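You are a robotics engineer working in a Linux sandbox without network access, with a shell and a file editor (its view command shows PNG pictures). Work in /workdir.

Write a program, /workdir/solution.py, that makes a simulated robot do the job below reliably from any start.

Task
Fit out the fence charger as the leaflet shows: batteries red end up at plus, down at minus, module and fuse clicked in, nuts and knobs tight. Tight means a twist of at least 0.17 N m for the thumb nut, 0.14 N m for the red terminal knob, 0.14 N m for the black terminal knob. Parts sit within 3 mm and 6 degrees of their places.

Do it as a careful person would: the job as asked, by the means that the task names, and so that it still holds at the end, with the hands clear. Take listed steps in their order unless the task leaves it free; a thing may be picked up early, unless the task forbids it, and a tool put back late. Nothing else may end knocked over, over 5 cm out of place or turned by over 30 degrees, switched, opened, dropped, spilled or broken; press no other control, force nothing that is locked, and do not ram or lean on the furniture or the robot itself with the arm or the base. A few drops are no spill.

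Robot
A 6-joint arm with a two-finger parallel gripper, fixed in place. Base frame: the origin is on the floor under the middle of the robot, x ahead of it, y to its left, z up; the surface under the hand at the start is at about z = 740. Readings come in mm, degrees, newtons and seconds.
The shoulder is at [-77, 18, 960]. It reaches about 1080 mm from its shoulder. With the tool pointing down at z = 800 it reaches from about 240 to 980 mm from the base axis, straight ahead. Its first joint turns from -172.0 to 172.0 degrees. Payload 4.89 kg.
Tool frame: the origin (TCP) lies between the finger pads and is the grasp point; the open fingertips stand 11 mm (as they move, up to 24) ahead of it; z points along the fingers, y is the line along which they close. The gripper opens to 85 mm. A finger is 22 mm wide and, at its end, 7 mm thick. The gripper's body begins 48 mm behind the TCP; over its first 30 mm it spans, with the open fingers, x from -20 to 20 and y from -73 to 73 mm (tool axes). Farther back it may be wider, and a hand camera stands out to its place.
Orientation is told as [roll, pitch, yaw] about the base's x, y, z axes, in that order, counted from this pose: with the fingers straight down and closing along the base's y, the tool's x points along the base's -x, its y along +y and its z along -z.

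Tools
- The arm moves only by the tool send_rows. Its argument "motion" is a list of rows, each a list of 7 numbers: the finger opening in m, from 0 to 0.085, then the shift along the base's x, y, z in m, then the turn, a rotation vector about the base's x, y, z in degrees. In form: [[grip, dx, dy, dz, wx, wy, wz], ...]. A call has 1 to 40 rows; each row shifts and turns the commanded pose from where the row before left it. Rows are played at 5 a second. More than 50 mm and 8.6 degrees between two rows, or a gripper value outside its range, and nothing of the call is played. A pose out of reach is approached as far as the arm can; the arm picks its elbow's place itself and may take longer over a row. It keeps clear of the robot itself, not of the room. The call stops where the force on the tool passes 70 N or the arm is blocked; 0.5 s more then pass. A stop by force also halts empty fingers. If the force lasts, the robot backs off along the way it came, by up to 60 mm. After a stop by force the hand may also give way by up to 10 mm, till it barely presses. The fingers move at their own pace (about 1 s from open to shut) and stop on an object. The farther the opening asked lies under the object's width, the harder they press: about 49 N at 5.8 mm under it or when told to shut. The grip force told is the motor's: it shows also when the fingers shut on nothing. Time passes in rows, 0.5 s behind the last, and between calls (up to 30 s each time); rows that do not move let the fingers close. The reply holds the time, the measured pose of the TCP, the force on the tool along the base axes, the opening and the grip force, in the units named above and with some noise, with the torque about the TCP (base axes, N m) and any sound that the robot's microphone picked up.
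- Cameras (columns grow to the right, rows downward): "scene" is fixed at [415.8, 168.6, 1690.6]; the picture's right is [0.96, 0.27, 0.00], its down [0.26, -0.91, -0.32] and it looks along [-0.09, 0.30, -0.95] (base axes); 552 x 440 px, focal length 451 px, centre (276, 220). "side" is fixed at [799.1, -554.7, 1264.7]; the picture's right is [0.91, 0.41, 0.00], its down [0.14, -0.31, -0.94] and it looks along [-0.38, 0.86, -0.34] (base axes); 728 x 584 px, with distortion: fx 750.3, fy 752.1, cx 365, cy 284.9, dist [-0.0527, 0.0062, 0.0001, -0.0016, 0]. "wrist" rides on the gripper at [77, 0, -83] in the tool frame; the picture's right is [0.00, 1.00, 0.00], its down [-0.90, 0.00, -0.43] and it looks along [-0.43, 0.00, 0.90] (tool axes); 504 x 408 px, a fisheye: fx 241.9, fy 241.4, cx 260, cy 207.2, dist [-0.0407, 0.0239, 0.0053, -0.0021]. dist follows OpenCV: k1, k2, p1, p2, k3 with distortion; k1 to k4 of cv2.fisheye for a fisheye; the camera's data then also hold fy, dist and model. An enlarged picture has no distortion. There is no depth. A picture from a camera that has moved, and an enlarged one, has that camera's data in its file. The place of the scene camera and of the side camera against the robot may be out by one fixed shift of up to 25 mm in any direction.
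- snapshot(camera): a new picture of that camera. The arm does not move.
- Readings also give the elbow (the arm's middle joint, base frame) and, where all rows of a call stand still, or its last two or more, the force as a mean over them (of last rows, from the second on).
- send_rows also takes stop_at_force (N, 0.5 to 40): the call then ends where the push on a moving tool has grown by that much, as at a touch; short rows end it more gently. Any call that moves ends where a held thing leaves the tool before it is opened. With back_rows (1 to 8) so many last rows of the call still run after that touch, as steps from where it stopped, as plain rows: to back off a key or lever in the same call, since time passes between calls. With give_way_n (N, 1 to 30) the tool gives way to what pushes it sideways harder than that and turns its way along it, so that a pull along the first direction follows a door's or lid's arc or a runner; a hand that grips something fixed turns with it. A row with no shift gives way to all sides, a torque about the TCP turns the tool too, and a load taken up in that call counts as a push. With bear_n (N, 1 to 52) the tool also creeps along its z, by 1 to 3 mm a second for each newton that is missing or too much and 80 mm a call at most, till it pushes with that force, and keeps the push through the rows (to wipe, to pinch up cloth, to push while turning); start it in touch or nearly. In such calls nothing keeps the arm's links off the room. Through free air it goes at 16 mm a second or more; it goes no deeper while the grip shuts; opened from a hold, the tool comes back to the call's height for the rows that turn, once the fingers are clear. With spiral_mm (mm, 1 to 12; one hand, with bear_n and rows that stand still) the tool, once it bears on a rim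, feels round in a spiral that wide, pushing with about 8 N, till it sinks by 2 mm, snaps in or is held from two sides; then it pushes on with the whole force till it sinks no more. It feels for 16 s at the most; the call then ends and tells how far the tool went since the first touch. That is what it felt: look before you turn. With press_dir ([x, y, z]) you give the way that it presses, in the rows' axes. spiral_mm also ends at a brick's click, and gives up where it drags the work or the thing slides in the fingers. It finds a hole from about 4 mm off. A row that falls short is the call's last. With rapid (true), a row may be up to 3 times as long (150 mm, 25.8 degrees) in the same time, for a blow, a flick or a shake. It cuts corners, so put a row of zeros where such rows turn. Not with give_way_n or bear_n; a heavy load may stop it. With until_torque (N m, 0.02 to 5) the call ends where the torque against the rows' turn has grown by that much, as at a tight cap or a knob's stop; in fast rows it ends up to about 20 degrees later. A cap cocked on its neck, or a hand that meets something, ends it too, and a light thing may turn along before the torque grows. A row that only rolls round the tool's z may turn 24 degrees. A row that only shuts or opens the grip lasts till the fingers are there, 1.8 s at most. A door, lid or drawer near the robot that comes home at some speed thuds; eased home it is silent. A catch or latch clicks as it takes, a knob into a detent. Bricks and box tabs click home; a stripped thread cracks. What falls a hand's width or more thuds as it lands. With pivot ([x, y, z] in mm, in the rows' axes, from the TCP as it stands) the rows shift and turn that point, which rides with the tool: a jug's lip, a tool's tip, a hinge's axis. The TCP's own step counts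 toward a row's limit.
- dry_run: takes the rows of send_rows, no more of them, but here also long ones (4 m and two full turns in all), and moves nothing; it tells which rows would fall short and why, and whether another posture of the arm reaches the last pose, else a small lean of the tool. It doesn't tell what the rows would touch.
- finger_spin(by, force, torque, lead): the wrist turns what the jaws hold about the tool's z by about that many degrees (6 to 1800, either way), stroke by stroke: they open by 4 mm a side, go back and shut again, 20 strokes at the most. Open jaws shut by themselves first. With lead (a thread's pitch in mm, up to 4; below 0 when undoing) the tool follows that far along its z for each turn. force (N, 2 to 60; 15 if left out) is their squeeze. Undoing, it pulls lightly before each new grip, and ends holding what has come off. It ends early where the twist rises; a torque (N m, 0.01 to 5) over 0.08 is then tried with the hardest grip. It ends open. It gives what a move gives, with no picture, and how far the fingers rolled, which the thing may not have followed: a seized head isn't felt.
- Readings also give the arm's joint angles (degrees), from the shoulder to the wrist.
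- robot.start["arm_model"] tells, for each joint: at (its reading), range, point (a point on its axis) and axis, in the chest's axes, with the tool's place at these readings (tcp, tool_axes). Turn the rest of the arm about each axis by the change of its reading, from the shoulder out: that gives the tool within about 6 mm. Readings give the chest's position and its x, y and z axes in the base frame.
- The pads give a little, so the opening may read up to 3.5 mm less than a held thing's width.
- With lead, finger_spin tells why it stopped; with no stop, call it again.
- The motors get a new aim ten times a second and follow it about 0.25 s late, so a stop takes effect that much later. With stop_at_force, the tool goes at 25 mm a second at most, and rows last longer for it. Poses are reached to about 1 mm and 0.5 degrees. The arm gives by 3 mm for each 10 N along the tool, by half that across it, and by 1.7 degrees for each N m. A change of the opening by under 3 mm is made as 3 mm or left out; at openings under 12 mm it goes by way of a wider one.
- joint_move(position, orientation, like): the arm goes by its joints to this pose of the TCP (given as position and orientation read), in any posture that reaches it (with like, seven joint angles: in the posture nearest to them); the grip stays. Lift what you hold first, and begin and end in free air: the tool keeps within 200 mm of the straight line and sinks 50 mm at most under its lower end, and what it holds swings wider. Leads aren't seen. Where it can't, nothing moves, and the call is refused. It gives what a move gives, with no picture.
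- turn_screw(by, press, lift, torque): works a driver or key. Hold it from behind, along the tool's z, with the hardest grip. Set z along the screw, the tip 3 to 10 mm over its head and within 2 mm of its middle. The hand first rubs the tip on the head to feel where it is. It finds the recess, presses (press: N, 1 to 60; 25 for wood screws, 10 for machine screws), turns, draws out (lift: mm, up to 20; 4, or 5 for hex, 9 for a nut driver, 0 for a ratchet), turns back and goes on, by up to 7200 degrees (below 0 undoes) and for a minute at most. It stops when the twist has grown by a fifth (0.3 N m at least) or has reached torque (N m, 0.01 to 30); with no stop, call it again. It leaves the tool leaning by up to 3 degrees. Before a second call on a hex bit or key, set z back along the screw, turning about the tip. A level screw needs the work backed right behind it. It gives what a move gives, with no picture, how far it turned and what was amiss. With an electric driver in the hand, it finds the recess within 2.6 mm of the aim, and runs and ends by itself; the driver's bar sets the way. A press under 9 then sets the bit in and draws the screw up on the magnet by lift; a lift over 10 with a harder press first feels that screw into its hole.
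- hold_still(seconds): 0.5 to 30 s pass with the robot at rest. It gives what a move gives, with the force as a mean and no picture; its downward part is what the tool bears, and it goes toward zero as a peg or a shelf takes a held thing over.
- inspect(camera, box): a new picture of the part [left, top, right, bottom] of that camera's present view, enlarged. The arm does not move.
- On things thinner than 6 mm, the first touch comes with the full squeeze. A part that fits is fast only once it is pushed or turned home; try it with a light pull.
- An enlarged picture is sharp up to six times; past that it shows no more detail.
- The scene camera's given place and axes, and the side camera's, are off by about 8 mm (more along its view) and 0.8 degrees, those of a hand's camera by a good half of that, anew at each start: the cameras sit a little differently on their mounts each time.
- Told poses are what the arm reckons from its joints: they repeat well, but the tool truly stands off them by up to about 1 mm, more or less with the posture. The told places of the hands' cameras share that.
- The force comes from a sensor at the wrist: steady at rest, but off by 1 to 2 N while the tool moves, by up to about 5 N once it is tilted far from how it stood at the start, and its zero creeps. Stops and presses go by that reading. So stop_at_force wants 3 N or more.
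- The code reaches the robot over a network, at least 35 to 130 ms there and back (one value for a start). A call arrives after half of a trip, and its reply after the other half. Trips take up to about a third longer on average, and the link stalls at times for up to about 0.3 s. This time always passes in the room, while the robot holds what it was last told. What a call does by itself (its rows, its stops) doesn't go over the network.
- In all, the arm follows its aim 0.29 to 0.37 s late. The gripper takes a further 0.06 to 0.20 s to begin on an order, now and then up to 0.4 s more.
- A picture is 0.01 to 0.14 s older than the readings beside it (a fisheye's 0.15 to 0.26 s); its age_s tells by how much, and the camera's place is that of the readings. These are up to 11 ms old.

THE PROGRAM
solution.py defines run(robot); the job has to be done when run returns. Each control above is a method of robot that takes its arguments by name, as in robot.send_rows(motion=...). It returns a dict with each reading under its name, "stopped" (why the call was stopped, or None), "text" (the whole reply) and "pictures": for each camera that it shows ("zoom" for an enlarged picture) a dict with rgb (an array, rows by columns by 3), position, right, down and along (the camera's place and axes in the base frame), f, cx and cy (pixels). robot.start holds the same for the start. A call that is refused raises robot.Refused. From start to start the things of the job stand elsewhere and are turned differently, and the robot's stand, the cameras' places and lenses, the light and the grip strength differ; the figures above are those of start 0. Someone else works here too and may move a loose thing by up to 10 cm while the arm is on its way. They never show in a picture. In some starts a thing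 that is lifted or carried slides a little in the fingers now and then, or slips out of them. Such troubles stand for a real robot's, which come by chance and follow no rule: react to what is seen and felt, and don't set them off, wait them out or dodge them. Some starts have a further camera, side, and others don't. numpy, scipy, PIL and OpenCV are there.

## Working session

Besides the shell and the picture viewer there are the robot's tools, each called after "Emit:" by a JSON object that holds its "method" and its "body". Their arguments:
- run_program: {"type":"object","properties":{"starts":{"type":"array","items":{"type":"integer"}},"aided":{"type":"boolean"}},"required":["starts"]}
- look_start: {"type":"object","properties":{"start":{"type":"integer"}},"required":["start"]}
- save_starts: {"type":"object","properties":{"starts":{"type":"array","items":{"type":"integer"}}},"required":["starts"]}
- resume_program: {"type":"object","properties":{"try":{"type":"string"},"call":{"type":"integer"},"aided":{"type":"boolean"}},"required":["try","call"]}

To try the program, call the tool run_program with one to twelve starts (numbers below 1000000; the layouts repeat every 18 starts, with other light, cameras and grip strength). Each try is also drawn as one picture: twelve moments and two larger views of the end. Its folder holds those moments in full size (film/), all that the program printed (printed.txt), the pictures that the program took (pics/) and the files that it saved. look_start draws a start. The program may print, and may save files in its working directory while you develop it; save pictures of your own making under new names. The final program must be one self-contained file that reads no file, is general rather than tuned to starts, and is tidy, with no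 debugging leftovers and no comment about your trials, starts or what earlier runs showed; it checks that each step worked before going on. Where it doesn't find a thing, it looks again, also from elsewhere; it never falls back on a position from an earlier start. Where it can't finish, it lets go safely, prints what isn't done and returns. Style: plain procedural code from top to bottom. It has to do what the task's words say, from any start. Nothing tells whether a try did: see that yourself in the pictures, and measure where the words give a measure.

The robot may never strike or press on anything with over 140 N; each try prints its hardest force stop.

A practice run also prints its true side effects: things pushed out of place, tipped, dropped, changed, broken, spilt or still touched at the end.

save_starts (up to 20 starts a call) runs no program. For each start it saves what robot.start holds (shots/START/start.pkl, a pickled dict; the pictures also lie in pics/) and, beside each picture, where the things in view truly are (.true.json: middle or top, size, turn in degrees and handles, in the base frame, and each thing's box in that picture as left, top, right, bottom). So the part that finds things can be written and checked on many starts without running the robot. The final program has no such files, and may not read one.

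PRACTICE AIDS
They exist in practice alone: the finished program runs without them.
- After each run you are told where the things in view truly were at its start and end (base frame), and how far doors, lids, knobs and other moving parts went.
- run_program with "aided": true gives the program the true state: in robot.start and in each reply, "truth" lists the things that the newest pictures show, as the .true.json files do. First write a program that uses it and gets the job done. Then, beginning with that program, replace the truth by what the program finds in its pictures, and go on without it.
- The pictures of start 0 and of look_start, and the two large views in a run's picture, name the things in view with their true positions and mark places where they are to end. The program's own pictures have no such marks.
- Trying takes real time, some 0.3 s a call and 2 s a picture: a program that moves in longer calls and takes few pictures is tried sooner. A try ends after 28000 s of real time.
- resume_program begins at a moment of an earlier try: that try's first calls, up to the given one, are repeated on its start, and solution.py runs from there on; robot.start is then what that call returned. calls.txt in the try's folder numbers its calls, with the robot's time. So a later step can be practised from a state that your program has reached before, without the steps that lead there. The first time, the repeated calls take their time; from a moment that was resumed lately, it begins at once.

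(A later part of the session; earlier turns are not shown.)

```bash
cd /workdir; wc -l p1.py p2.py; cat p1.py
```

```text
  527 p1.py
 1038 p2.py
 1565 total
"""Fits out the fence charger: batteries, cover, thumb nuts, pulse module, fuse and terminal knobs.

Everything is measured with the hand camera, which is first calibrated on the markings of the case.
Each part is found by its colour, located by fitting its outline, measured again in the hand,
and set in by feel. Grips and paths are checked against a model of the hand, the arm and the scene.
"""
import functools
import itertools

import cv2
import numpy as np
from scipy.spatial import ConvexHull
from scipy.spatial.transform import Rotation

W = {}  # what is known of the robot and the scene


# ------------------------------------------------------------------ geometry
# Lengths are in mm and angles in degrees. Poses are 4 x 4 matrices.
# A twist is a shift followed by a rotation vector.

X, Y, Z = np.eye(3)
FREE = np.eye(6)
ON_TABLE = FREE[[0, 1, 5]]
inv = np.linalg.inv
norm = np.linalg.norm


def shift(v):
    pose = np.eye(4)
    pose[:3, 3] = v
    return pose


def turn(v):
    pose = np.eye(4)
    pose[:3, :3] = cv2.Rodrigues(np.radians(v))[0]
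    return pose


def turn_of(pose):
    return Rotation.from_matrix(pose[:3, :3]).as_rotvec(degrees=True)


def apply(pose, points):
    return np.asarray(points) @ pose[:3, :3].T + pose[:3, 3]


def heading(v):
    return np.degrees(np.arctan2(v[1], v[0]))


def towards(angle):
    return turn(angle * Z)[:3, 0]


def wrap(angle):
    return (angle + 180) % 360 - 180


def raised(pose, height):
    return shift(height * Z) @ pose


def nudged(pose, twist):
    """The pose shifted by twist[:3] and turned about its own origin by twist[3:]."""
    result = turn(twist[3:]) @ pose
    result[:3, 3] = pose[:3, 3] + twist[:3]
    return result


def twist_between(a, b):
    return np.r_[b[:3, 3] - a[:3, 3], turn_of(b @ inv(a))]


def level_grid(middle, half, step):
    d = np.arange(-half, half + step / 2, step)
    x, y = np.meshgrid(d, d)
    return np.dstack([x, y, 0 * x]) + middle


def block(length, width, low, high, x=0., y=0., bevel=0.):
    half = np.array([length, width, high - low]) / 2
    signs = np.array([[i, j, k] for i in (-1, 1) for j in (-1, 1) for k in (-1, 1)])
    corners = np.vstack([signs * (half - bevel * (1 - axis)) for axis in (X, Y, Z)])
    return np.unique(corners + [x, y, (low + high) / 2], axis=0)


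def lathe(profile, x=0., y=0.):
    a = np.radians(np.arange(0, 360, 10))
    return np.vstack([np.c_[x + r * np.cos(a), y + r * np.sin(a), z + 0 * a] for r, z in profile])


def planes_of(points):
    return np.unique(ConvexHull(points).equations.round(6), axis=0)


def solid(points, colour=None):
    """A convex piece. Only pieces with a colour are looked for in pictures."""
    return dict(points=points, colour=colour, planes=planes_of(points), face=0)


def mark(points, colour=None, face=1):
    """A flat outline, seen from above (face 1) or from below (face -1)."""
    return dict(points=points, colour=colour, planes=None, face=face)


# ------------------------------------------------------------------ the kit
# A part's origin is the middle of its lower end, with z up (a battery's red end is its top).
# The case's origin is the middle of its top, with x towards the sockets.

UPRIGHT, ON_SIDE, ON_EDGE, UPTURNED = np.eye(4), turn(90 * X), turn(90 * Y), turn(180 * X)
CASE_HEIGHT = 48.
BORES = [(x, y) for y in (-23.6, 23.6) for x in (-107.2, -60., -12.8)]
SIGNS = [(x, np.sign(y) * 54.1) for x, y in BORES]
BORE_DEPTH, BATTERY_LENGTH = 39.8, 61.5
SEATS = {
    'cover': [shift([-60, 0, 0])],
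    'nut': [shift([16, 0, 26.5]), shift([-136, 0, 26.5])],
    'module': [shift([117.1, 32, -10])],
    'fuse': [shift([62.1, 32, -10])],
    'red knob': [shift([65.9, -38, 0])],
    'black knob': [shift([122.1, -38, 0])],
}
# How far over its seat a part first meets what it goes onto or into.
ENTRY = {'battery': BORE_DEPTH, 'cover': 18.5, 'nut': 15.5, 'module': 10, 'fuse': 10, 'red knob': 16, 'black knob': 16}
THREADED = ('nut', 'red knob', 'black knob')
ROUND = ('battery', *THREADED)
PLUGS = ('module', 'fuse')
# How far over its seat a part may be let go.
SHORT_OF_SEAT = {'battery': (10, 15, 20, 25, 29), 'cover': (0,), 'nut': (6,), 'module': (0, 4), 'fuse': (0, 4),
                 'red knob': (6,), 'black knob': (6,)}
LEAST_TWIST = {'nut': .17, 'red knob': .14, 'black knob': .14}  # N m

KNOB = [(13.3, 4.2), (13.3, 16.5), (12.6, 19.5), (8, 21), (3, 21.9)]
LEAFLET_FRONT = np.array([[x, y, z] for x in (-210., 210.) for y, z in ((0, 0), (149, 265))])
SHAPES = {
    'case': [mark(block(300, 124, 0, 0), 'green'), solid(block(300, 124, -CASE_HEIGHT, 0))]
    + [solid(lathe([(3, 0), (3, 42)], *seat[:2, 3])) for seat in SEATS['nut']]
    + [solid(lathe([(3, 0), (3, 16)], *SEATS[c + ' knob'][0][:2, 3])) for c in ('red', 'black')]
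    + [mark(lathe([(17, 0)], *SEATS[c + ' knob'][0][:2, 3]), c) for c in ('red', 'black')]
    + [mark(lathe([(6.4, 0)], *xy)) for xy in SIGNS]
    + [mark(block(length - line, width - line, 0, 0, *SEATS[kind][0][:2, 3]))
       for kind, length, width in (('module', 50.7, 36.7), ('fuse', 36.7, 16.7)) for line in (0, 4.4)],
    'battery': [solid(lathe([(15.6, 0), (16.55, 1), (16.55, 41.5)]), 'blue'),
                solid(lathe([(16.55, 41.5), (16.55, 58.6), (15.6, 59.6)]), 'red'),
                mark(lathe([(4.65, BATTERY_LENGTH)])), mark(lathe([(11, 0)]), face=-1)],
    'cover': [solid(block(172, 92, 0, 26.5, bevel=.4), 'grey'), solid(block(50, 14, 26.5, 42.5))]
    + [mark(lathe([(3.75, 26.5)], x)) for x in (-76, 76)],
    'nut': [solid(lathe([(12, 4), (12, 14)])), solid(lathe([(8, 0), (8, 4)])),
            mark(lathe([(12.28, 14)]), 'brass'), mark(lathe([(4.2, 14)]))],
    'red knob': [solid(lathe(KNOB), 'red'), solid(lathe([(9, 0), (9, 4.2)]))],
    'black knob': [solid(lathe(KNOB), 'black'), solid(lathe([(9, 0), (9, 4.2)]))],
    'module': [solid(block(43.9, 29.7, 10, 48, bevel=1.1), 'orange'), solid(block(24.2, 8, 0, 10, bevel=.3), 'black')],
    'fuse': [solid(block(29, 8.9, 10, 32, bevel=.75), 'yellow'), solid(block(20, 2.5, .6, 10), 'grey')],
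    'holder': [solid(block(56, 112, 0, 16), 'brown'),
               mark(block(25.5, 9.5, 16, 16, y=30), 'dark'), mark(block(22, 4.5, 16, 16, y=-30), 'dark')],
    'leaflet': [mark(LEAFLET_FRONT, 'grey'), solid(np.vstack([LEAFLET_FRONT, LEAFLET_FRONT[::2] + 193 * Y]))],
}

# Ranges of log(red / green), log(blue / green) and log(green), counted from the table's wood.
COLOURS = {
    'wood': [(-.05, .05), (-.08, .15), (-.7, .6)],
    'brown': [(-.02, .12), (.14, .22), (-1.2, -.08)],
    'dark': [(-.4, .3), (-.1, .5), (-3., -.7)],
    'green': [(-.8, -.52), (.05, .22), (-1., .5)],
    'blue': [(-.85, -.48), (.54, 1.), (-.8, .8)],
    'red': [(.35, 1.), (.15, .42), (-1., .5)],
    'brass': [(-.2, -.07), (-.45, -.2), (.15, 1.)],
    'orange': [(.11, .35), (-.5, -.13), (-.4, .8)],
    'yellow': [(-.42, -.19), (-1.6, -.42), (.1, 1.3)],
    'black': [(-.42, -.24), (.28, .48), (-1.6, -.1)],
    'grey': [(-.44, -.28), (.27, .46), (.25, 1.4)],
}
# The colour and width of the patch that gives each loose thing away.
PATCHES = {
    'battery': ('blue', 28), 'cover': ('grey', 80), 'module': ('orange', 34), 'fuse': ('yellow', 14),
    'nut': ('brass', 20), 'red knob': ('red', 20), 'black knob': ('black', 18), 'holder': ('brown', 50),
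}
LEAST_SCORE = {'cover': .7, 'module': .46, 'holder': .35}
# How a thing may rest, likeliest first: orientation, height of its origin over the table,
# and the turn about the vertical after which it looks the same.
KNOB_RESTS = [(UPRIGHT, 0, 0), (ON_SIDE, 13, 360)]
RESTS = {
    'battery': [(ON_SIDE, 22, 360), (ON_SIDE, 16.5, 360), (UPRIGHT, 0, 0), (UPTURNED, 60, 0)],
    'cover': [(UPRIGHT, 0, 180)],
    'nut': [(UPRIGHT, 0, 0)],
    'module': [(ON_SIDE, 15, 360), (UPRIGHT, 6, 180), (ON_EDGE, 22, 360), (UPTURNED, 48, 180)],
    'fuse': [(ON_SIDE, 4.5, 360), (UPRIGHT, 6, 180)],
    'red knob': KNOB_RESTS, 'black knob': KNOB_RESTS,
    'holder': [(UPRIGHT, 0, 360)],
}
# How a part may be set down on the table.
SET_DOWN = {**RESTS, 'battery': RESTS['battery'][1:2], 'module': RESTS['module'][:1], 'fuse': RESTS['fuse'][:1]}
# Lying on the cover, the fuse can be taken with an almost level hand and so be set in almost upright.
FUSE_ON_COVER = [shift([-60, -33, 31]) @ turn(yaw * Z) @ ON_SIDE @ shift(-21 * Z) for yaw in (0, 25, -25, 45, -45)]
# How a part is gripped: its widths along its own y and x, and the heights on its axis at which
# the fingers take it from its top, from its side and from its bottom.
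KNOB_GRIP = ((25, 25), (13, 12, 12))
GRIPS = {
    'battery': ((33, 33), (44.5, 30, 15.5)), 'cover': ((14, None), (35, 35, 35)), 'nut': ((24, 24), (8, 9, 9)),
    'module': ((30, 44), (36, 29, 24)), 'fuse': ((9, 29), (25.5, 22, 20)),
    'red knob': KNOB_GRIP, 'black knob': KNOB_GRIP,
}


def size_of(kind):
    return np.ptp(np.vstack([piece['points'] for piece in SHAPES[kind]]), axis=0).max()


def length_of(kind):
    return max(piece['points'][:, 2].max() for piece in SHAPES[kind])


def middle_of(kind, pose):
    return apply(pose, SHAPES[kind][0]['points'].mean(0))


def solids_of(kind):
    return [piece for piece in SHAPES[kind] if not piece['face']]


def planes_at(things):
    return [piece['planes'] @ inv(pose) for kind, pose in things for piece in solids_of(kind)]


def corners_at(things):
    return [apply(pose, piece['points']) for kind, pose in things for piece in solids_of(kind)]


def fitted_parts():
    return [(kind, W['case'] @ seat) for kind, seat in W['fitted']]


# ------------------------------------------------------------------ measuring in pictures

def view_of(picture, on_hand):
    told = shift(picture['position'])
    told[:3, :3] = Rotation.from_matrix([picture['right'], picture['down'], picture['along']]).as_matrix().T
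    return dict(rgb=picture['rgb'].astype(np.float32), told=told, on_hand=on_hand, hand=[], screens=[],
                f=picture['f'], centre=np.array([picture['cx'], picture['cy']]))


def eye_of(view):
    return view['told'] @ W['mount'] if view['on_hand'] else view['told']


def project(view, points):
    c = apply(inv(eye_of(view)), points)
    return view['f'] * c[..., :2] / np.maximum(c[..., 2:], 1.) + view['centre']


def on_level(view, pixel, height):
    eye = eye_of(view)
    ray = eye[:3, :3] @ np.r_[(pixel - view['centre']) / view['f'], 1]
    return eye[:3, 3] + ray * (height - eye[2, 3]) / min(ray[2], -.05)


def scale_at(view, point):
    """Pixels per mm."""
    return view['f'] / max(apply(inv(eye_of(view)), point)[2], 1.)


def frame_of(view):
    return np.array(view['rgb'].shape[1::-1])


def in_frame(view, pixels, margin=0.):
    return ((pixels > margin) & (pixels < frame_of(view) - 1 - margin)).all(-1)


def sample(image, pixels):
    pixels = pixels.astype(np.float32)
    return cv2.remap(image, pixels[..., 0], pixels[..., 1], cv2.INTER_LINEAR, borderMode=cv2.BORDER_REPLICATE)


def covered(view, bodies):
    """A mask of the pixels that these convex bodies take up."""
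    mask = np.zeros(view['rgb'].shape[:2], np.uint8)
    for corners in bodies:
        pixels = np.clip(project(view, corners), -1e4, 1e4).astype(np.int32)
        cv2.fillConvexPoly(mask, cv2.convexHull(pixels), 1)
    return cv2.dilate(mask, np.ones((5, 5), np.uint8)) > 0


def colour_map(view, name):
    """How well each pixel matches a colour, from 0 to 1."""
    if 'tones' not in view:
        rgb = cv2.GaussianBlur(view['rgb'], (0, 0), 1.)
        r, g, b = np.log(rgb + 6).transpose(2, 0, 1)
        tones = np.dstack([r - g, b - g, g])
        wood = (abs(tones[..., 0] - .42) < .14) & (abs(tones[..., 1] + .48) < .2) & (rgb[..., 0] < 245)
        if wood.mean() > .25:
            W['wood'] = np.median(tones[wood], axis=0)
        sums = np.dstack([(tones - W['wood']) * wood[..., None], np.float32(wood)])[::8, ::8]
        sums = cv2.resize(cv2.GaussianBlur(sums, (0, 0), 6), wood.shape[::-1])
        view['tones'] = tones - W['wood'] - sums[..., :3] / (sums[..., 3:] + .1)
        view['clipped'] = rgb[..., 0] > 246
    if name not in view:
        low, high = np.array(COLOURS[name], np.float32).T
        under, over = np.maximum(low - view['tones'], 0), np.maximum(view['tones'] - high, 0)
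        if name in ('orange', 'yellow', 'red'):  # a clipped channel hides how strong these are
            under[..., 0] *= np.where(view['clipped'], .08, 1)
            over[..., 1] *= np.where(view['clipped'], .3, 1)
        view[name] = np.exp(-(((under + over) / np.float32([.06, .08, .15])) ** 2).sum(2))
    return view[name]


def screened(eye, points, planes):
    """Which points a convex body hides from the eye."""
    a = planes[:, :3] @ eye + planes[:, 3] + .3
    b = points @ planes[:, :3].T + planes[:, 3] + .3
    t = a / np.where(abs(a - b) < 1e-9, 1e-9, a - b)
    enter = np.where((a > 0) & (b <= 0), t, 0).max(1)
    leave = np.where((a <= 0) & (b > 0), t, 1).min(1)
    return (enter < leave) & ~((a > 0) & (b > 0)).any(1)


def outline(kind, pose, view, others=()):
    """Points on a thing's outlines: places, pixels, outward normals, piece numbers, and which are in sight."""
    eye = eye_of(view)[:3, 3]
    own_eye = apply(inv(pose), eye)
    found = [np.zeros((0, 6))]
    for number, piece in enumerate(SHAPES[kind]):
        points = piece['points']
        if (own_eye[2] - points[0, 2]) * piece['face'] < 10 if piece['face'] else not piece['colour']:
            continue
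        pixels = project(view, apply(pose, points))
        first = cv2.convexHull(pixels.astype(np.float32), returnPoints=False)[:, 0]
        second = np.roll(first, -1)
        side = pixels[second] - pixels[first]
        ends = np.r_[0, np.cumsum(norm(side, axis=1))]
        count = int(np.clip(ends[-1] / 5, 10, 90))
        k, share = np.divmod(np.interp((np.arange(count) + .5) / count * ends[-1], ends, np.arange(len(ends))), 1)
        k = k.astype(int)
        own = points[first[k]] + share[:, None] * (points[second[k]] - points[first[k]])
        hidden = np.zeros(count, bool)
        for other in solids_of(kind):
            if other is not piece:
                hidden |= screened(own_eye, own, other['planes'])
        normals = side[k, ::-1] * [1, -1] / norm(side[k], axis=1)[:, None]
        found.append(np.c_[apply(pose, own), normals, np.full(count, number)][~hidden])
    found = np.vstack(found)
    places = found[:, :3]
    pixels = project(view, places)
    seen = in_frame(view, pixels, 3)
    for planes in (*view['screens'], *others):
        seen &= ~screened(eye, places, planes)
    return places, pixels, found[:, 3:5], found[:, 5].astype(int), seen


def edge_offsets(view, pixels, normals, reach):
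    """How far along each normal the clearest colour edge lies, and how strong it is."""
    s = np.arange(-reach - 1.5, reach + 1.6, .5)
    line = pixels[:, None] + s[:, None] * normals[:, None]
    along = (normals[:, ::-1] * [1, -1])[:, None]
    profile = sum(sample(view['rgb'], line + k * along) for k in (-1, 0, 1)) / 3
    strength = norm(profile[:, 4:] - profile[:, :-4], axis=2)
    s = s[2:-2]
    rows = np.arange(len(pixels))
    k = (strength * np.exp(-.5 * (s / reach) ** 2))[:, 1:-1].argmax(1) + 1
    a, b, c = strength[rows, k - 1], strength[rows, k], strength[rows, k + 1]
    return s[k] + .5 * np.clip(.5 * (a - c) / np.minimum(a - 2 * b + c, -1e-6), -1, 1), b


def refine(kind, pose, views, freedoms, reach, others=(), calibrate=False):
    """Moves a thing along the given twists till its outlines lie on edges within reach (mm) in the views.

    A shorter twist is a stiffer freedom. Gives the pose and the share of the outline with an edge
    under it. With calibrate, the hand camera's seat on its mount is adjusted as well.
    """
    moved = np.zeros(len(freedoms) + 6 * calibrate)
    support = 0.
    for share in (1, 1, .6, .4, .25, .15, .15):
        rows = []
        for view in views:
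            places, pixels, normals, _, seen = outline(kind, pose, view, others)
            if seen.sum() < 8:
                continue
            places, normals, eye = places[seen], normals[seen], eye_of(view)
            c = apply(inv(eye), places)
            scales = view['f'] / c[:, 2]
            span = max(2.5, share * reach * np.median(scales))
            offsets, strength = edge_offsets(view, pixels[seen], normals, span)
            own = scales[:, None] * np.c_[normals, -(normals * c[:, :2]).sum(1) / c[:, 2]]
            world = own @ eye[:3, :3].T
            slope = np.c_[world, np.radians(np.cross(places - pose[:3, 3], world))] @ freedoms.T
            if calibrate:
                slope = np.c_[slope, -own, -np.radians(np.cross(c, own))]
            rows.append((slope, offsets, np.clip((strength - 6) / 25, 0, 1), scales, np.full(len(c), span)))
        if not rows:
            return pose, 0.
        slope, miss, weight, scales, spans = map(np.concatenate, zip(*rows))
        step = np.zeros(len(moved))
        for tolerance in (1., .5, .25, .25):
            w = weight / (1 + ((miss - slope @ step) / np.maximum(.5, tolerance * spans)) ** 2)
            step = np.linalg.solve(slope.T @ (w[:, None] * slope) + .05 * np.eye(len(step)),
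                                   slope.T @ (w * miss) - .05 * moved)
        moved += step
        pose = nudged(pose, step[:len(freedoms)] @ freedoms)
        if calibrate:
            W['mount'] = W['mount'] @ shift(step[-6:-3]) @ turn(step[-3:])
        support = np.mean((abs(miss - slope @ step) < np.maximum(1.2, .3 * scales)) & (weight > .3))
    return pose, support


def match(kind, pose, view, margin, shifts, others=()):
    """For each shift of a thing, how well its colours fill its outline and end there."""
    places, _, normals, numbers, seen = outline(kind, pose, view, others)
    total, count = np.zeros(len(shifts)), 0
    for number, piece in enumerate(SHAPES[kind]):
        use = (numbers == number) & seen
        if piece['colour'] and use.any():
            pixels = project(view, places[use] + shifts[:, None])
            across = normals[use] * max(1.5, margin * scale_at(view, places[use].mean(0)))
            inner, outer = pixels - across, pixels + across
            likeness = colour_map(view, piece['colour'])
            contrast = np.clip(norm(sample(view['rgb'], inner) - sample(view['rgb'], outer), axis=2) / 40, 0, 1)
            total += (contrast * (.25 + .75 * sample(likeness, inner)) * (1 - .7 * sample(likeness, outer))).sum(1)
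            count += use.sum()
    return total / max(count, 1) * min(1, seen.sum() / (.6 * len(seen) + 1))


def best_match(kind, poses, view, reach, others=(), margin=None, plane=UPRIGHT, freedoms=ON_TABLE):
    """The best of these poses, each tried within reach in the plane and then fitted, and its score."""
    margin = margin or np.clip(size_of(kind) / 14, 1.8, 7)
    shifts = level_grid(np.zeros(3), margin * np.ceil(reach / margin), margin).reshape(-1, 3) @ plane[:3, :3].T
    scores = np.array([match(kind, pose, view, margin, shifts, others) for pose in poses])
    i, k = np.unravel_index(scores.argmax(), scores.shape)
    pose = shift(shifts[k]) @ poses[i]
    if scores[i, k] < .15:
        return pose, 0.
    pose, support = refine(kind, pose, [view], freedoms, 1.2 * margin, others)
    return pose, np.sqrt(support * match(kind, pose, view, 1.8, np.zeros((1, 3)), others)[0])


def identify(kind, view, pixel, level, others):
    """The likeliest pose of a thing that rests on this level and is seen about this pixel, and its score."""
    results = []
    for rank, (orientation, height, period) in enumerate(RESTS[kind]):
        rest = raised(orientation, level + height)
        middle = middle_of(kind, rest)
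        place = on_level(view, pixel, middle[2])
        poses = [shift(place) @ turn(yaw * Z) @ shift(-middle) @ rest for yaw in range(0, max(period, 1), 12)]
        pose, score = best_match(kind, poses, view, .35 * PATCHES[kind][1] + 3, others)
        results.append((pose, score - (.1 if kind in THREADED else .015) * rank))
    return max(results, key=lambda result: result[1])


def table_mask(view):
    wood = cv2.morphologyEx(np.uint8(colour_map(view, 'wood') > .5), cv2.MORPH_OPEN, np.ones((9, 9), np.uint8))
    mask = np.zeros_like(wood)
    if wood.any():
        cv2.fillConvexPoly(mask, cv2.convexHull(cv2.findNonZero(wood)), 1)
    return mask > 0


def patches(view, kind, allowed):
    """The pixels at which patches of the kind's colour stand out, clearest first."""
    colour, width = PATCHES[kind]
    scale = scale_at(view, on_level(view, frame_of(view) / 2, W['table']))
    size = max(3, int(width * scale))
    likeness = colour_map(view, colour) * allowed
    share = cv2.blur(likeness, (size, size)) - .8 * cv2.blur(likeness, (3 * size, 3 * size))
    share = cv2.GaussianBlur(share, (0, 0), size / 6)
    found = []
    while len(found) < 8 and share.max() > .15:
        row, column = np.unravel_index(share.argmax(), share.shape)
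        found.append(np.array([column, row], float))
        cv2.circle(share, (int(column), int(row)), int(1.25 * max(size, 20 * scale)), 0, -1)
    return found


def things_in(view):
    """The loose things in a view, and a mask of the table that it shows."""
    fixed = [('case', W['case']), ('leaflet', W['leaflet'])] + fitted_parts()
    shown = table_mask(view) & ~covered(view, view['hand'] + corners_at(fixed))
    allowed = shown.copy()
    things = []
    for kind in PATCHES:
        for pixel in patches(view, kind, allowed):
            if not allowed[int(pixel[1]), int(pixel[0])]:
                continue
            before = [(t['kind'], t['pose']) for t in things if t['kind'] != kind]
            pose, score = identify(kind, view, pixel, W['table'], planes_at(fixed[:1] + before))
            if score > LEAST_SCORE.get(kind, .55):
                things.append(dict(kind=kind, pose=pose, score=score))
                if score > .65:
                    allowed &= ~covered(view, corners_at([(kind, pose)]))
    return things, shown


def green_patch(view):
    """Middle, heading and area of the largest green patch at the height of the case's top."""
    grid = level_grid(on_level(view, frame_of(view) / 2, W['table'] + CASE_HEIGHT), 750, 3.)
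    pixels = project(view, grid)
    green = np.uint8((sample(colour_map(view, 'green'), pixels) > .4) & in_frame(view, pixels))
    green = cv2.morphologyEx(green, cv2.MORPH_CLOSE, np.ones((3, 3), np.uint8))
    rims = cv2.findContours(green, cv2.RETR_EXTERNAL, cv2.CHAIN_APPROX_SIMPLE)[0]
    if not rims:
        return None, 0., 0.
    rim = max(rims, key=cv2.contourArea)
    (x, y), (a, b), angle = cv2.minAreaRect(rim)
    return grid[0, 0] + [3 * x, 3 * y, 0], angle + 90 * (b > a), 9 * cv2.contourArea(rim)


def case_in(view):
    middle, yaw, area = green_patch(view)
    if area < 12000:
        return None, 0.
    results = []
    for flip in (0, 180):
        poses = [shift(middle) @ turn((yaw + flip + extra) * Z) for extra in range(-9, 10, 3)]
        pose = best_match('case', poses, view, 24, margin=4.)[0]
        results.append(refine('case', pose, [view], FREE[[0, 1, 2, 5]], 4.))
    return max(results, key=lambda result: result[1])


def plus_bores(view, case):
    """Which bores are marked with a red plus; None unless all six signs are plain."""
    rings = np.array([lathe([(5.2, 0)], *xy) for xy in SIGNS])
    pixels = project(view, apply(case, rings))
    r, g, b = sample(view['rgb'], pixels).mean(1).T + 6
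    redness = np.log(r / g)
    if in_frame(view, pixels).all() and ((redness > .4) | (abs(redness) < .25)).all():
        return list(redness > .4)
    return None
```

```bash
cd /workdir; sed -n 1,420p p2.py
```

```text
# ------------------------------------------------------------------ the hand, the arm and the room they need
# The spin is the angle of the arm's last joint; at 0 the camera is on the robot's side of the hand.

DOWN = turn(180 * Y)
GRIP_AHEAD = 18.3  # from the TCP to where the tool's axis crosses that of a gripped part
HOVER = 55.
MOST_SPIN = 163.
PALM = block(42, 80, -100, -48)
HAND_BALLS = np.array(
    [(0, y, z, 25) for y in (-20, 0, 20) for z in (-70, -88)] + [(0, 0, z, 46) for z in range(-125, -280, -25)]
    + [(81, 0, -97, 24), (55, 0, -105, 18)] + [(-44, y, z, 20) for y in (-10, 10) for z in (-92, -112)], float)


def tip_of(gap):
    return 57 * np.sqrt(1 - ((gap / 2 - 6.2) / 57) ** 2) - 33


@functools.lru_cache
def finger_pieces(gap):
    """Points that fill the convex pieces of both fingers, in the tool's frame."""
    half, tip = gap / 2, tip_of(gap)
    ends = [((11, half, half + 7.5, tip), (11, half, half + 7.5, tip - 6), 2),
            ((11, half, half + 14, tip - 6), (11, half, half + 14, tip - 34), 6),
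            ((13, half, half + 16, tip - 34), (21, half, half + 32, tip - 47), 3),
            ((21, half, half + 32, tip - 47), (22, 20, 73, -85), 6)]
    return [np.array([(x, side * y, z) for wide, inner, outer, z in np.linspace(near, far, count)
                      for x in np.linspace(-wide, wide, 5) for y in np.linspace(inner, outer, 3)])
            for side in (-1, 1) for near, far, count in ends]


def arm_frame(position, direction):
    """The wrist's middle, the normal of the arm's plane, and the tool's x at no spin."""
    wrist = position - 242 * direction
    reach = (wrist - W['shoulder'])[:2]
    normal = towards(heading(reach) + 90 - np.degrees(np.arcsin(134 / max(norm(reach), 135))))
    across = np.cross(normal, direction)
    return wrist, normal, across / norm(across)


def oriented(position, x, z):
    pose = shift(position)
    pose[:3, :3] = np.c_[x, np.cross(z, x), z]
    return pose


def stance(position, direction, spin):
    return oriented(position, turn(spin * direction)[:3, :3] @ arm_frame(position, direction)[2], direction)


def spin_of(tool):
    x, _, z, position = tool[:3].T
    across = arm_frame(position, z)[2]
    return np.degrees(np.arctan2(np.cross(across, x) @ z, across @ x))


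def arm_balls(tool):
    """Balls that fill the wrist and the forearm; None out of reach."""
    wrist, normal, across = arm_frame(tool[:3, 3], tool[:3, 2])
    end = wrist + 100 * across - 127 * normal
    ahead = np.cross(normal, Z)
    out, up = (end - W['shoulder']) @ ahead, end[2] - W['shoulder'][2]
    span = np.hypot(out, up)
    if not 150 < span < 803 or out < 40 or norm((wrist - W['shoulder'])[:2]) < 190:
        return None
    rise = np.arctan2(up, out) + np.arccos((425 ** 2 + span ** 2 - 392 ** 2) / (850 * span))
    elbow = W['shoulder'] + 425 * (np.cos(rise) * ahead + np.sin(rise) * Z)
    middles = np.vstack([np.linspace(wrist, wrist + 120 * across, 4), np.linspace(end + 127 * normal, end, 4),
                         np.linspace(end, elbow, 8)])
    return np.c_[middles, np.full(len(middles), 50)]


def bound(pose, points, is_round=False):
    """A box, or a cylinder about z, round points given in that pose."""
    low, high = points.min(0), points.max(0)
    return inv(pose @ shift((low + high) / 2)), (high - low) / 2, is_round


def bounds_of(kind, pose):
    return [bound(pose, piece['points'], kind in ROUND or len(piece['points']) == 72) for piece in solids_of(kind)]


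def obstacles(but=None):
    """What the hand must keep clear of. Beyond both ends of the kit anything may stand."""
    things = [('case', W['case'])] + fitted_parts() + [(t['kind'], t['pose']) for t in W['things'] if t is not but]
    bounds = [b for kind, pose in things for b in bounds_of(kind, pose)] + W['felt']
    bounds.append(bound(W['leaflet'] @ turn(-29 * X), block(428, 70, 0, 308, y=33)))
    bounds.append(bound(W['leaflet'], block(428, 100, 0, 170, y=150)))
    for end, side in zip(W['ends'], (-1, 1)):
        bounds.append(bound(W['bench'], block(400, 800, 0, 232, x=end + side * 310)))
    bounds.append(bound(raised(W['bench'], W['table'] - W['bench'][2, 3]), block(4000, 4000, -500, 0)))
    return [np.array(column) for column in zip(*bounds)]


def distances(points, bounds):
    """From each bound to each point; below 0 inside."""
    inverses, halves, is_round = bounds
    q = abs(points @ inverses[:, :3, :3].transpose(0, 2, 1) + inverses[:, None, :3, 3])
    q[is_round, :, 0], q[is_round, :, 1] = np.hypot(q[is_round, :, 0], q[is_round, :, 1]), 0
    q -= halves[:, None]
    return norm(np.maximum(q, 0), axis=2) + np.minimum(q.max(2), 0)


def clearance(tool, gap, bounds, load=None):
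    """The least distance of hand, arm and load from the bounds, up to 30."""
    arm = arm_balls(tool)
    if arm is None:
        return -99.
    balls = np.vstack([np.c_[apply(tool, HAND_BALLS[:, :3]), HAND_BALLS[:, 3]], arm])
    points = apply(tool, np.vstack(finger_pieces(round(gap)) + ([] if load is None else [load])))
    middle = points.mean(0)
    near = distances(middle[None], bounds)[:, 0] < norm(points - middle, axis=1).max() + 30
    return min((distances(balls[:, :3], bounds) - balls[:, 3]).min(),
               distances(points, [column[near] for column in bounds]).min(initial=30.))


def tightness(tool, width, opening, bounds):
    """The cost of going straight down to a pose, and of working the fingers there; endless if they do not fit."""
    if clearance(tool, width, bounds) < .7 or clearance(tool, opening, bounds) < .7:
        return np.inf
    room = min(clearance(raised(tool, height), opening, bounds) for height in (5, 18, 36, HOVER))
    return max(0., 12 / room - 2) if room > 1.2 else np.inf


def awkwardness(tool):
    """The cost of the hand's lean and spin, endless past their limits, and of earlier trouble in this pose."""
    back, inwards = -tool[:3, 2], W['shoulder'] - tool[:3, 3]
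    lean, aside = np.degrees(np.arccos(np.clip(back[2], -1, 1))), abs(wrap(heading(back) - heading(inwards)))
    if lean > 73 or (lean > 24 and aside > 100):
        return np.inf
    spin = abs(spin_of(tool))
    if spin > MOST_SPIN:
        return np.inf
    troubles = sum((abs(tool - other) < [.2, .2, .2, 15]).all() for other in W['troubles'])
    return spin / 200 + lean / 45 * (aside / 60) ** 2 + 4 * troubles


def cheapest(options, judge):
    """The option whose own cost and judged cost are least together, or None."""
    best = None
    for option in sorted(options, key=lambda option: option['cost']):
        if option['cost'] >= (best['cost'] if best else np.inf):
            break
        cost = option['cost'] + judge(option)
        if cost < (best['cost'] if best else np.inf):
            best = dict(option, cost=cost)
    return best


# ------------------------------------------------------------------ moving

STILL = np.zeros(6)


def note(reply):
    W['tool'] = shift(reply['position']) @ DOWN
    W['tool'][:3, :3] = Rotation.from_euler('xyz', reply['orientation'], degrees=True).as_matrix() @ DOWN[:3, :3]
    W['gap'], W['squeeze'] = reply['finger_gap'], reply['grip_force']
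    W['force'] = np.array(reply.get('mean force', reply['wrist_force']))
    W['twist'] = reply['wrist_torque'][2]
    W['heard'] += str(reply.get('heard', ''))
    return reply


def send(steps, **options):
    """Plays twists as rows; gives the reason if they were stopped."""
    for first in range(0, len(steps), 40):
        rows = [[W['opening'] / 1000, *map(float, step[:3] / 1000), *map(float, step[3:])]
                for step in steps[first:first + 40]]
        stopped = note(W['robot'].send_rows(motion=rows, **options))['stopped']
        if W['held'] and ('left the tool' in (stopped or '') or W['gap'] < W['held']['width'] - 4.5):
            kind, W['held'] = W['held']['kind'], None
            raise RuntimeError(f'the {kind} slipped out of the fingers')
        if stopped:
            return stopped
    return None


def jaws(opening, pause=0):
    W['opening'] = float(np.clip(opening, 0, 85))
    for _ in range(3):
        send([STILL] * (1 + pause))
        if abs(W['gap'] - W['opening']) < 2 or (W['gap'] > W['opening'] and W['squeeze'] > 10):
            break


def steps_along(poses):
    return [twist_between(a, b) for a, b in zip(poses, poses[1:])]


def line(a, b, stride=42.):
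    """Poses one row apart from a to b, between which the last joint turns evenly."""
    first, last = (np.r_[pose[:3, 3], pose[:3, 2], spin_of(pose)] for pose in (a, b))
    count = max(1, norm(last[:3] - first[:3]) / stride, norm(twist_between(a, b)[3:]) / 8.2)
    while True:
        poses = [stance(s[:3], s[3:6] / norm(s[3:6]), s[6]) for s in np.linspace(first, last, int(np.ceil(count)) + 1)]
        widest = max(norm(step[3:]) for step in steps_along(poses))
        if widest < 8.4:
            return poses
        count = np.ceil(count) * widest / 8.2


def move(goal, stride=42., pause=0, **options):
    return send(steps_along(line(W['tool'], goal, stride)) + [STILL] * pause, **options)


def settle(goal):
    """A short free move that ends exactly at the goal."""
    for _ in range(3):
        miss = twist_between(W['tool'], goal)
        if norm(miss[:3]) < .6 and norm(miss[3:]) < .3:
            break
        if move(goal, 20., pause=1):
            raise RuntimeError('the hand met something')


def lower(depth, force=4., stride=1.5):
    """Goes straight down, but no farther than to a touch. True if there was one."""
    count = max(1, int(np.ceil(depth / stride)))
    return bool(send([np.r_[-depth / count * Z, 0, 0, 0]] * count + [STILL] * 2, stop_at_force=force))


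def height_over(pose):
    return W['tool'][2, 3] - pose[2, 3]


def ease(zero):
    """Gives way to the force on the hand till the reading is back at its zero."""
    for _ in range(4):
        force, along = W['force'] - zero, W['tool'][:3, 2]
        if norm(force) < 2:
            break
        send([np.r_[.14 * (force + (force @ along) * along), 0, 0, 0], STILL, STILL])


def load_points():
    held = W['held']
    return held and np.vstack(corners_at([(held['kind'], inv(held['hold']))]))[::3]


def travel(goal, opening=None):
    """Goes to a pose by the shortest clear way, lifting the hand and drawing it in as need be."""
    start, bounds, load = W['tool'], obstacles(), load_points()
    if opening is not None:
        W['opening'] = float(opening)
    gaps = {W['gap']} if W['held'] else {W['gap'], W['opening']}

    def room(pose):
        return min(clearance(pose, gap, bounds, load) for gap in gaps)

    def via(pose, height, inwards):
        place = pose[:3, 3] + inwards * towards(heading(W['shoulder'] - pose[:3, 3]))
        return stance(np.r_[place[:2], max(place[2], W['table'] + height)], pose[:3, 2], spin_of(pose))

    wanted = min(22., room(start) - 1, room(goal) - 1)
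    ways = [[start, goal]] + [[start, via(start, height, inwards), via(goal, height, inwards), goal]
                              for height in (130, 170, 220, 290, 370) for inwards in (0, 70, 160)]
    best, best_room = None, min(wanted, 2.)
    for way in ways:
        poses = [start] + [pose for a, b in zip(way, way[1:]) if norm(twist_between(a, b)) > .01
                           for pose in line(a, b)[1:]]
        halves = [nudged(a, step / 2) for a, step in zip(poses, steps_along(poses))]
        least = wanted
        for pose in halves + poses:
            least = min(least, room(pose))
            if least < best_room:
                break
        else:
            best, best_room = poses, least
            if least >= wanted:
                break
    if best is None:
        raise RuntimeError('there is no clear way for the hand')
    if send(steps_along(best) + [STILL] * 2):
        raise RuntimeError('the hand met something on its way')


def withdraw(height=HOVER):
    move(raised(W['tool'], height), 20., pause=2)


# ------------------------------------------------------------------ looking

def hand_view(points, least_half=42.):
    """An enlarged picture from the hand camera that takes in these points."""
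    lens = W['lens']
    c = apply(inv(W['tool'] @ W['camera'] @ W['mount']), points)
    off = np.maximum(norm(c[:, :2], axis=1), 1e-6)
    pixels = [lens['cx'], lens['cy']] + c[:, :2] * (lens['f'] * np.arctan2(off, c[:, 2]) / off)[:, None]
    half = np.clip(np.ptp(pixels, axis=0).max() / 2 + 10, least_half, max(least_half, 140))
    middle = np.clip((pixels.min(0) + pixels.max(0)) / 2, half, np.array(lens['rgb'].shape[1::-1]) - half)
    reply = W['robot'].inspect(camera='wrist', box=[int(edge) for edge in (*(middle - half), *(middle + half))])
    view = view_of(reply['pictures']['zoom'], True)
    view['hand'] = [apply(W['tool'], points) for points in finger_pieces(round(W['gap'])) + [PALM]]
    view['screens'] = [planes_of(points) for points in view['hand']]
    return view


def look_at(target, distance, swing=0., slant=13., half=110.):
    """A view of a point, slanted from the vertical and swung round from the robot's side, or as near as can be."""
    options = []
    for farther, steeper, round_by in itertools.product((0, 50, 110), (0, 12, 25), (0, 30, -30, 60, -60)):
        facing = turn((heading(target - W['shoulder']) - 11 + swing + round_by) * Z)
        eye = target + (facing @ turn(-(slant + steeper) * Y))[:3, 2] * (distance + farther)
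        tool = facing @ turn((13 - slant - steeper) * Y) @ DOWN
        tool[:3, 3] = eye - apply(tool, W['camera'][:3, 3])
        if abs(spin_of(tool)) < MOST_SPIN:
            options.append(dict(tool=tool, cost=farther / 60 + steeper / 12 + abs(round_by) / 40))
    bounds, load = obstacles(), load_points()
    best = cheapest(options, lambda option: 0 if clearance(option['tool'], 85, bounds, load) > 20 else np.inf)
    if best is None:
        return None
    travel(best['tool'], None if W['held'] else 85)
    return hand_view(target[None], half)


def set_case(pose):
    """Keeps the case's pose, and a frame under it whose y points away from the robot."""
    W['case'] = pose
    away = np.sign(pose[:3, 1] @ (pose[:3, 3] - W['shoulder']))
    return raised(pose @ turn(90 * (1 - away) * Z), -CASE_HEIGHT)


def search_places():
    reach = np.mean([norm((W['tool'][:3, 3] - W['shoulder'])[:2]), 750])
    ahead = heading(W['tool'][:3, 3] - W['shoulder'])
    return [np.r_[(W['shoulder'] + reach * towards(ahead + by))[:2], W['table']] for by in (0, -35, 35, -70, 70, -105)]


def find_case():
    """Finds the case, first roughly with the fixed camera, then with the hand camera."""
    middle, _, area = green_patch(view_of(W['robot'].snapshot(camera='scene')['pictures']['scene'], False))
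    for place in [middle] * int(area > 12000) + search_places():
        for _ in range(2):
            view = look_at(place, 470, half=135)
            pose, support = case_in(view) if view else (None, 0.)
            if support > .5:
                W['bench'] = set_case(pose)
                W['leaflet'] = W['bench'] @ shift(70 * Y)
                return
            place, _, area = green_patch(view) if view else (None, 0., 0.)
            if area < 3000:
                break
    raise RuntimeError('the case is not to be seen')


def press_point(point, most_depth):
    """Touches a point from above with the shut fingertips; gives the force read just before."""
    bounds = obstacles()
    options = [dict(tool=stance(point + tip_of(0) * Z, -Z, spin), cost=abs(spin - spin_of(W['tool'])) / 200)
               for spin in range(-150, 151, 15)]
    best = cheapest(options, lambda option: tightness(raised(option['tool'], 4), 0, 0, bounds))
    if best is None:
        raise RuntimeError('there is no room to press')
    travel(raised(best['tool'], 30), 0)
    settle(raised(best['tool'], 7))
    zero = W['force']
    lower(7 + most_depth, stride=1.)
    return zero


def calibrate():
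    """Measures the case and the hand camera's seat from four sides and by a touch, and reads the signs."""
    for _ in range(3):
        middle = W['case'][:3, 3]
        views = [look_at(middle, *where, half=130) for where in ((340, 0, 0), (330, 95, 6), (330, -95, 6), (300, 0, 35))]
        views = [view for view in views if view]
        pose, support = W['case'], 0.
        for reach in (9., 5., 3.):
            pose, support = refine('case', pose, views, FREE[[0, 1, 2, 5]], reach, calibrate=True)
        signs = [sign for sign in (plus_bores(view, pose) for view in views) if sign]
        if support > .7 and signs and signs.count(signs[0]) == len(signs):
            W['table'] = pose[2, 3] - CASE_HEIGHT
            W['bench'] = set_case(pose)
            W['leaflet'] = W['bench'] @ shift(70 * Y)
            find_leaflet()
            press_point(apply(pose, [94, -3, 0]), 6)
            error = height_over(pose) - tip_of(0)
            withdraw()
            print('calibrated', support, 'touch error', error)  # dbg
            if abs(error) < 4:
                W['table'] += error
                W['leaflet'] = raised(W['leaflet'], error)
                W['bench'] = set_case(refine('case', raised(pose, error), views, ON_TABLE, 3., calibrate=True)[0])
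                W['plus'] = signs[0]
                return
        W['mount'] = np.eye(4)
        find_case()
    raise RuntimeError('the case could not be measured')


def find_leaflet():
    """Finds the leaflet's stand; till then it is taken to be right behind the case."""
    for swing, distance in ((0, 520), (-30, 560), (30, 560)):
        view = look_at(apply(W['bench'], 130 * Y), distance, swing, 30, 140)
        if view:
            poses = [W['bench'] @ shift(150 * Y) @ turn(yaw * Z) for yaw in np.arange(-35, 36, 2.5)]
            pose, score = best_match('leaflet', poses, view, 200, planes_at([('case', W['case'])]), 6.)
            print('leaflet', score)  # dbg
            if score > .55:
                W['leaflet'] = pose
                return


def over_case():
    """The bodies that may hide parts of the case."""
    held = W['held']
    return planes_at(fitted_parts() + ([(held['kind'], W['tool'] @ inv(held['hold']))] if held else []))


def track_case(view):
    """Follows the case's small shifts; False if the view does not show it where it was."""
    level = raised(W['case'], W['table'] + CASE_HEIGHT - W['case'][2, 3])
    pose, support = refine('case', level, [view], FREE[[0, 1, 2, 5]] * [[.1], [.1], [.1], [.03]], 3., over_case())
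    print('  case', twist_between(W['case'], pose).round(2), round(support, 2))  # dbg
    if support > .6:
        W['case'] = pose
    return support > .6
```

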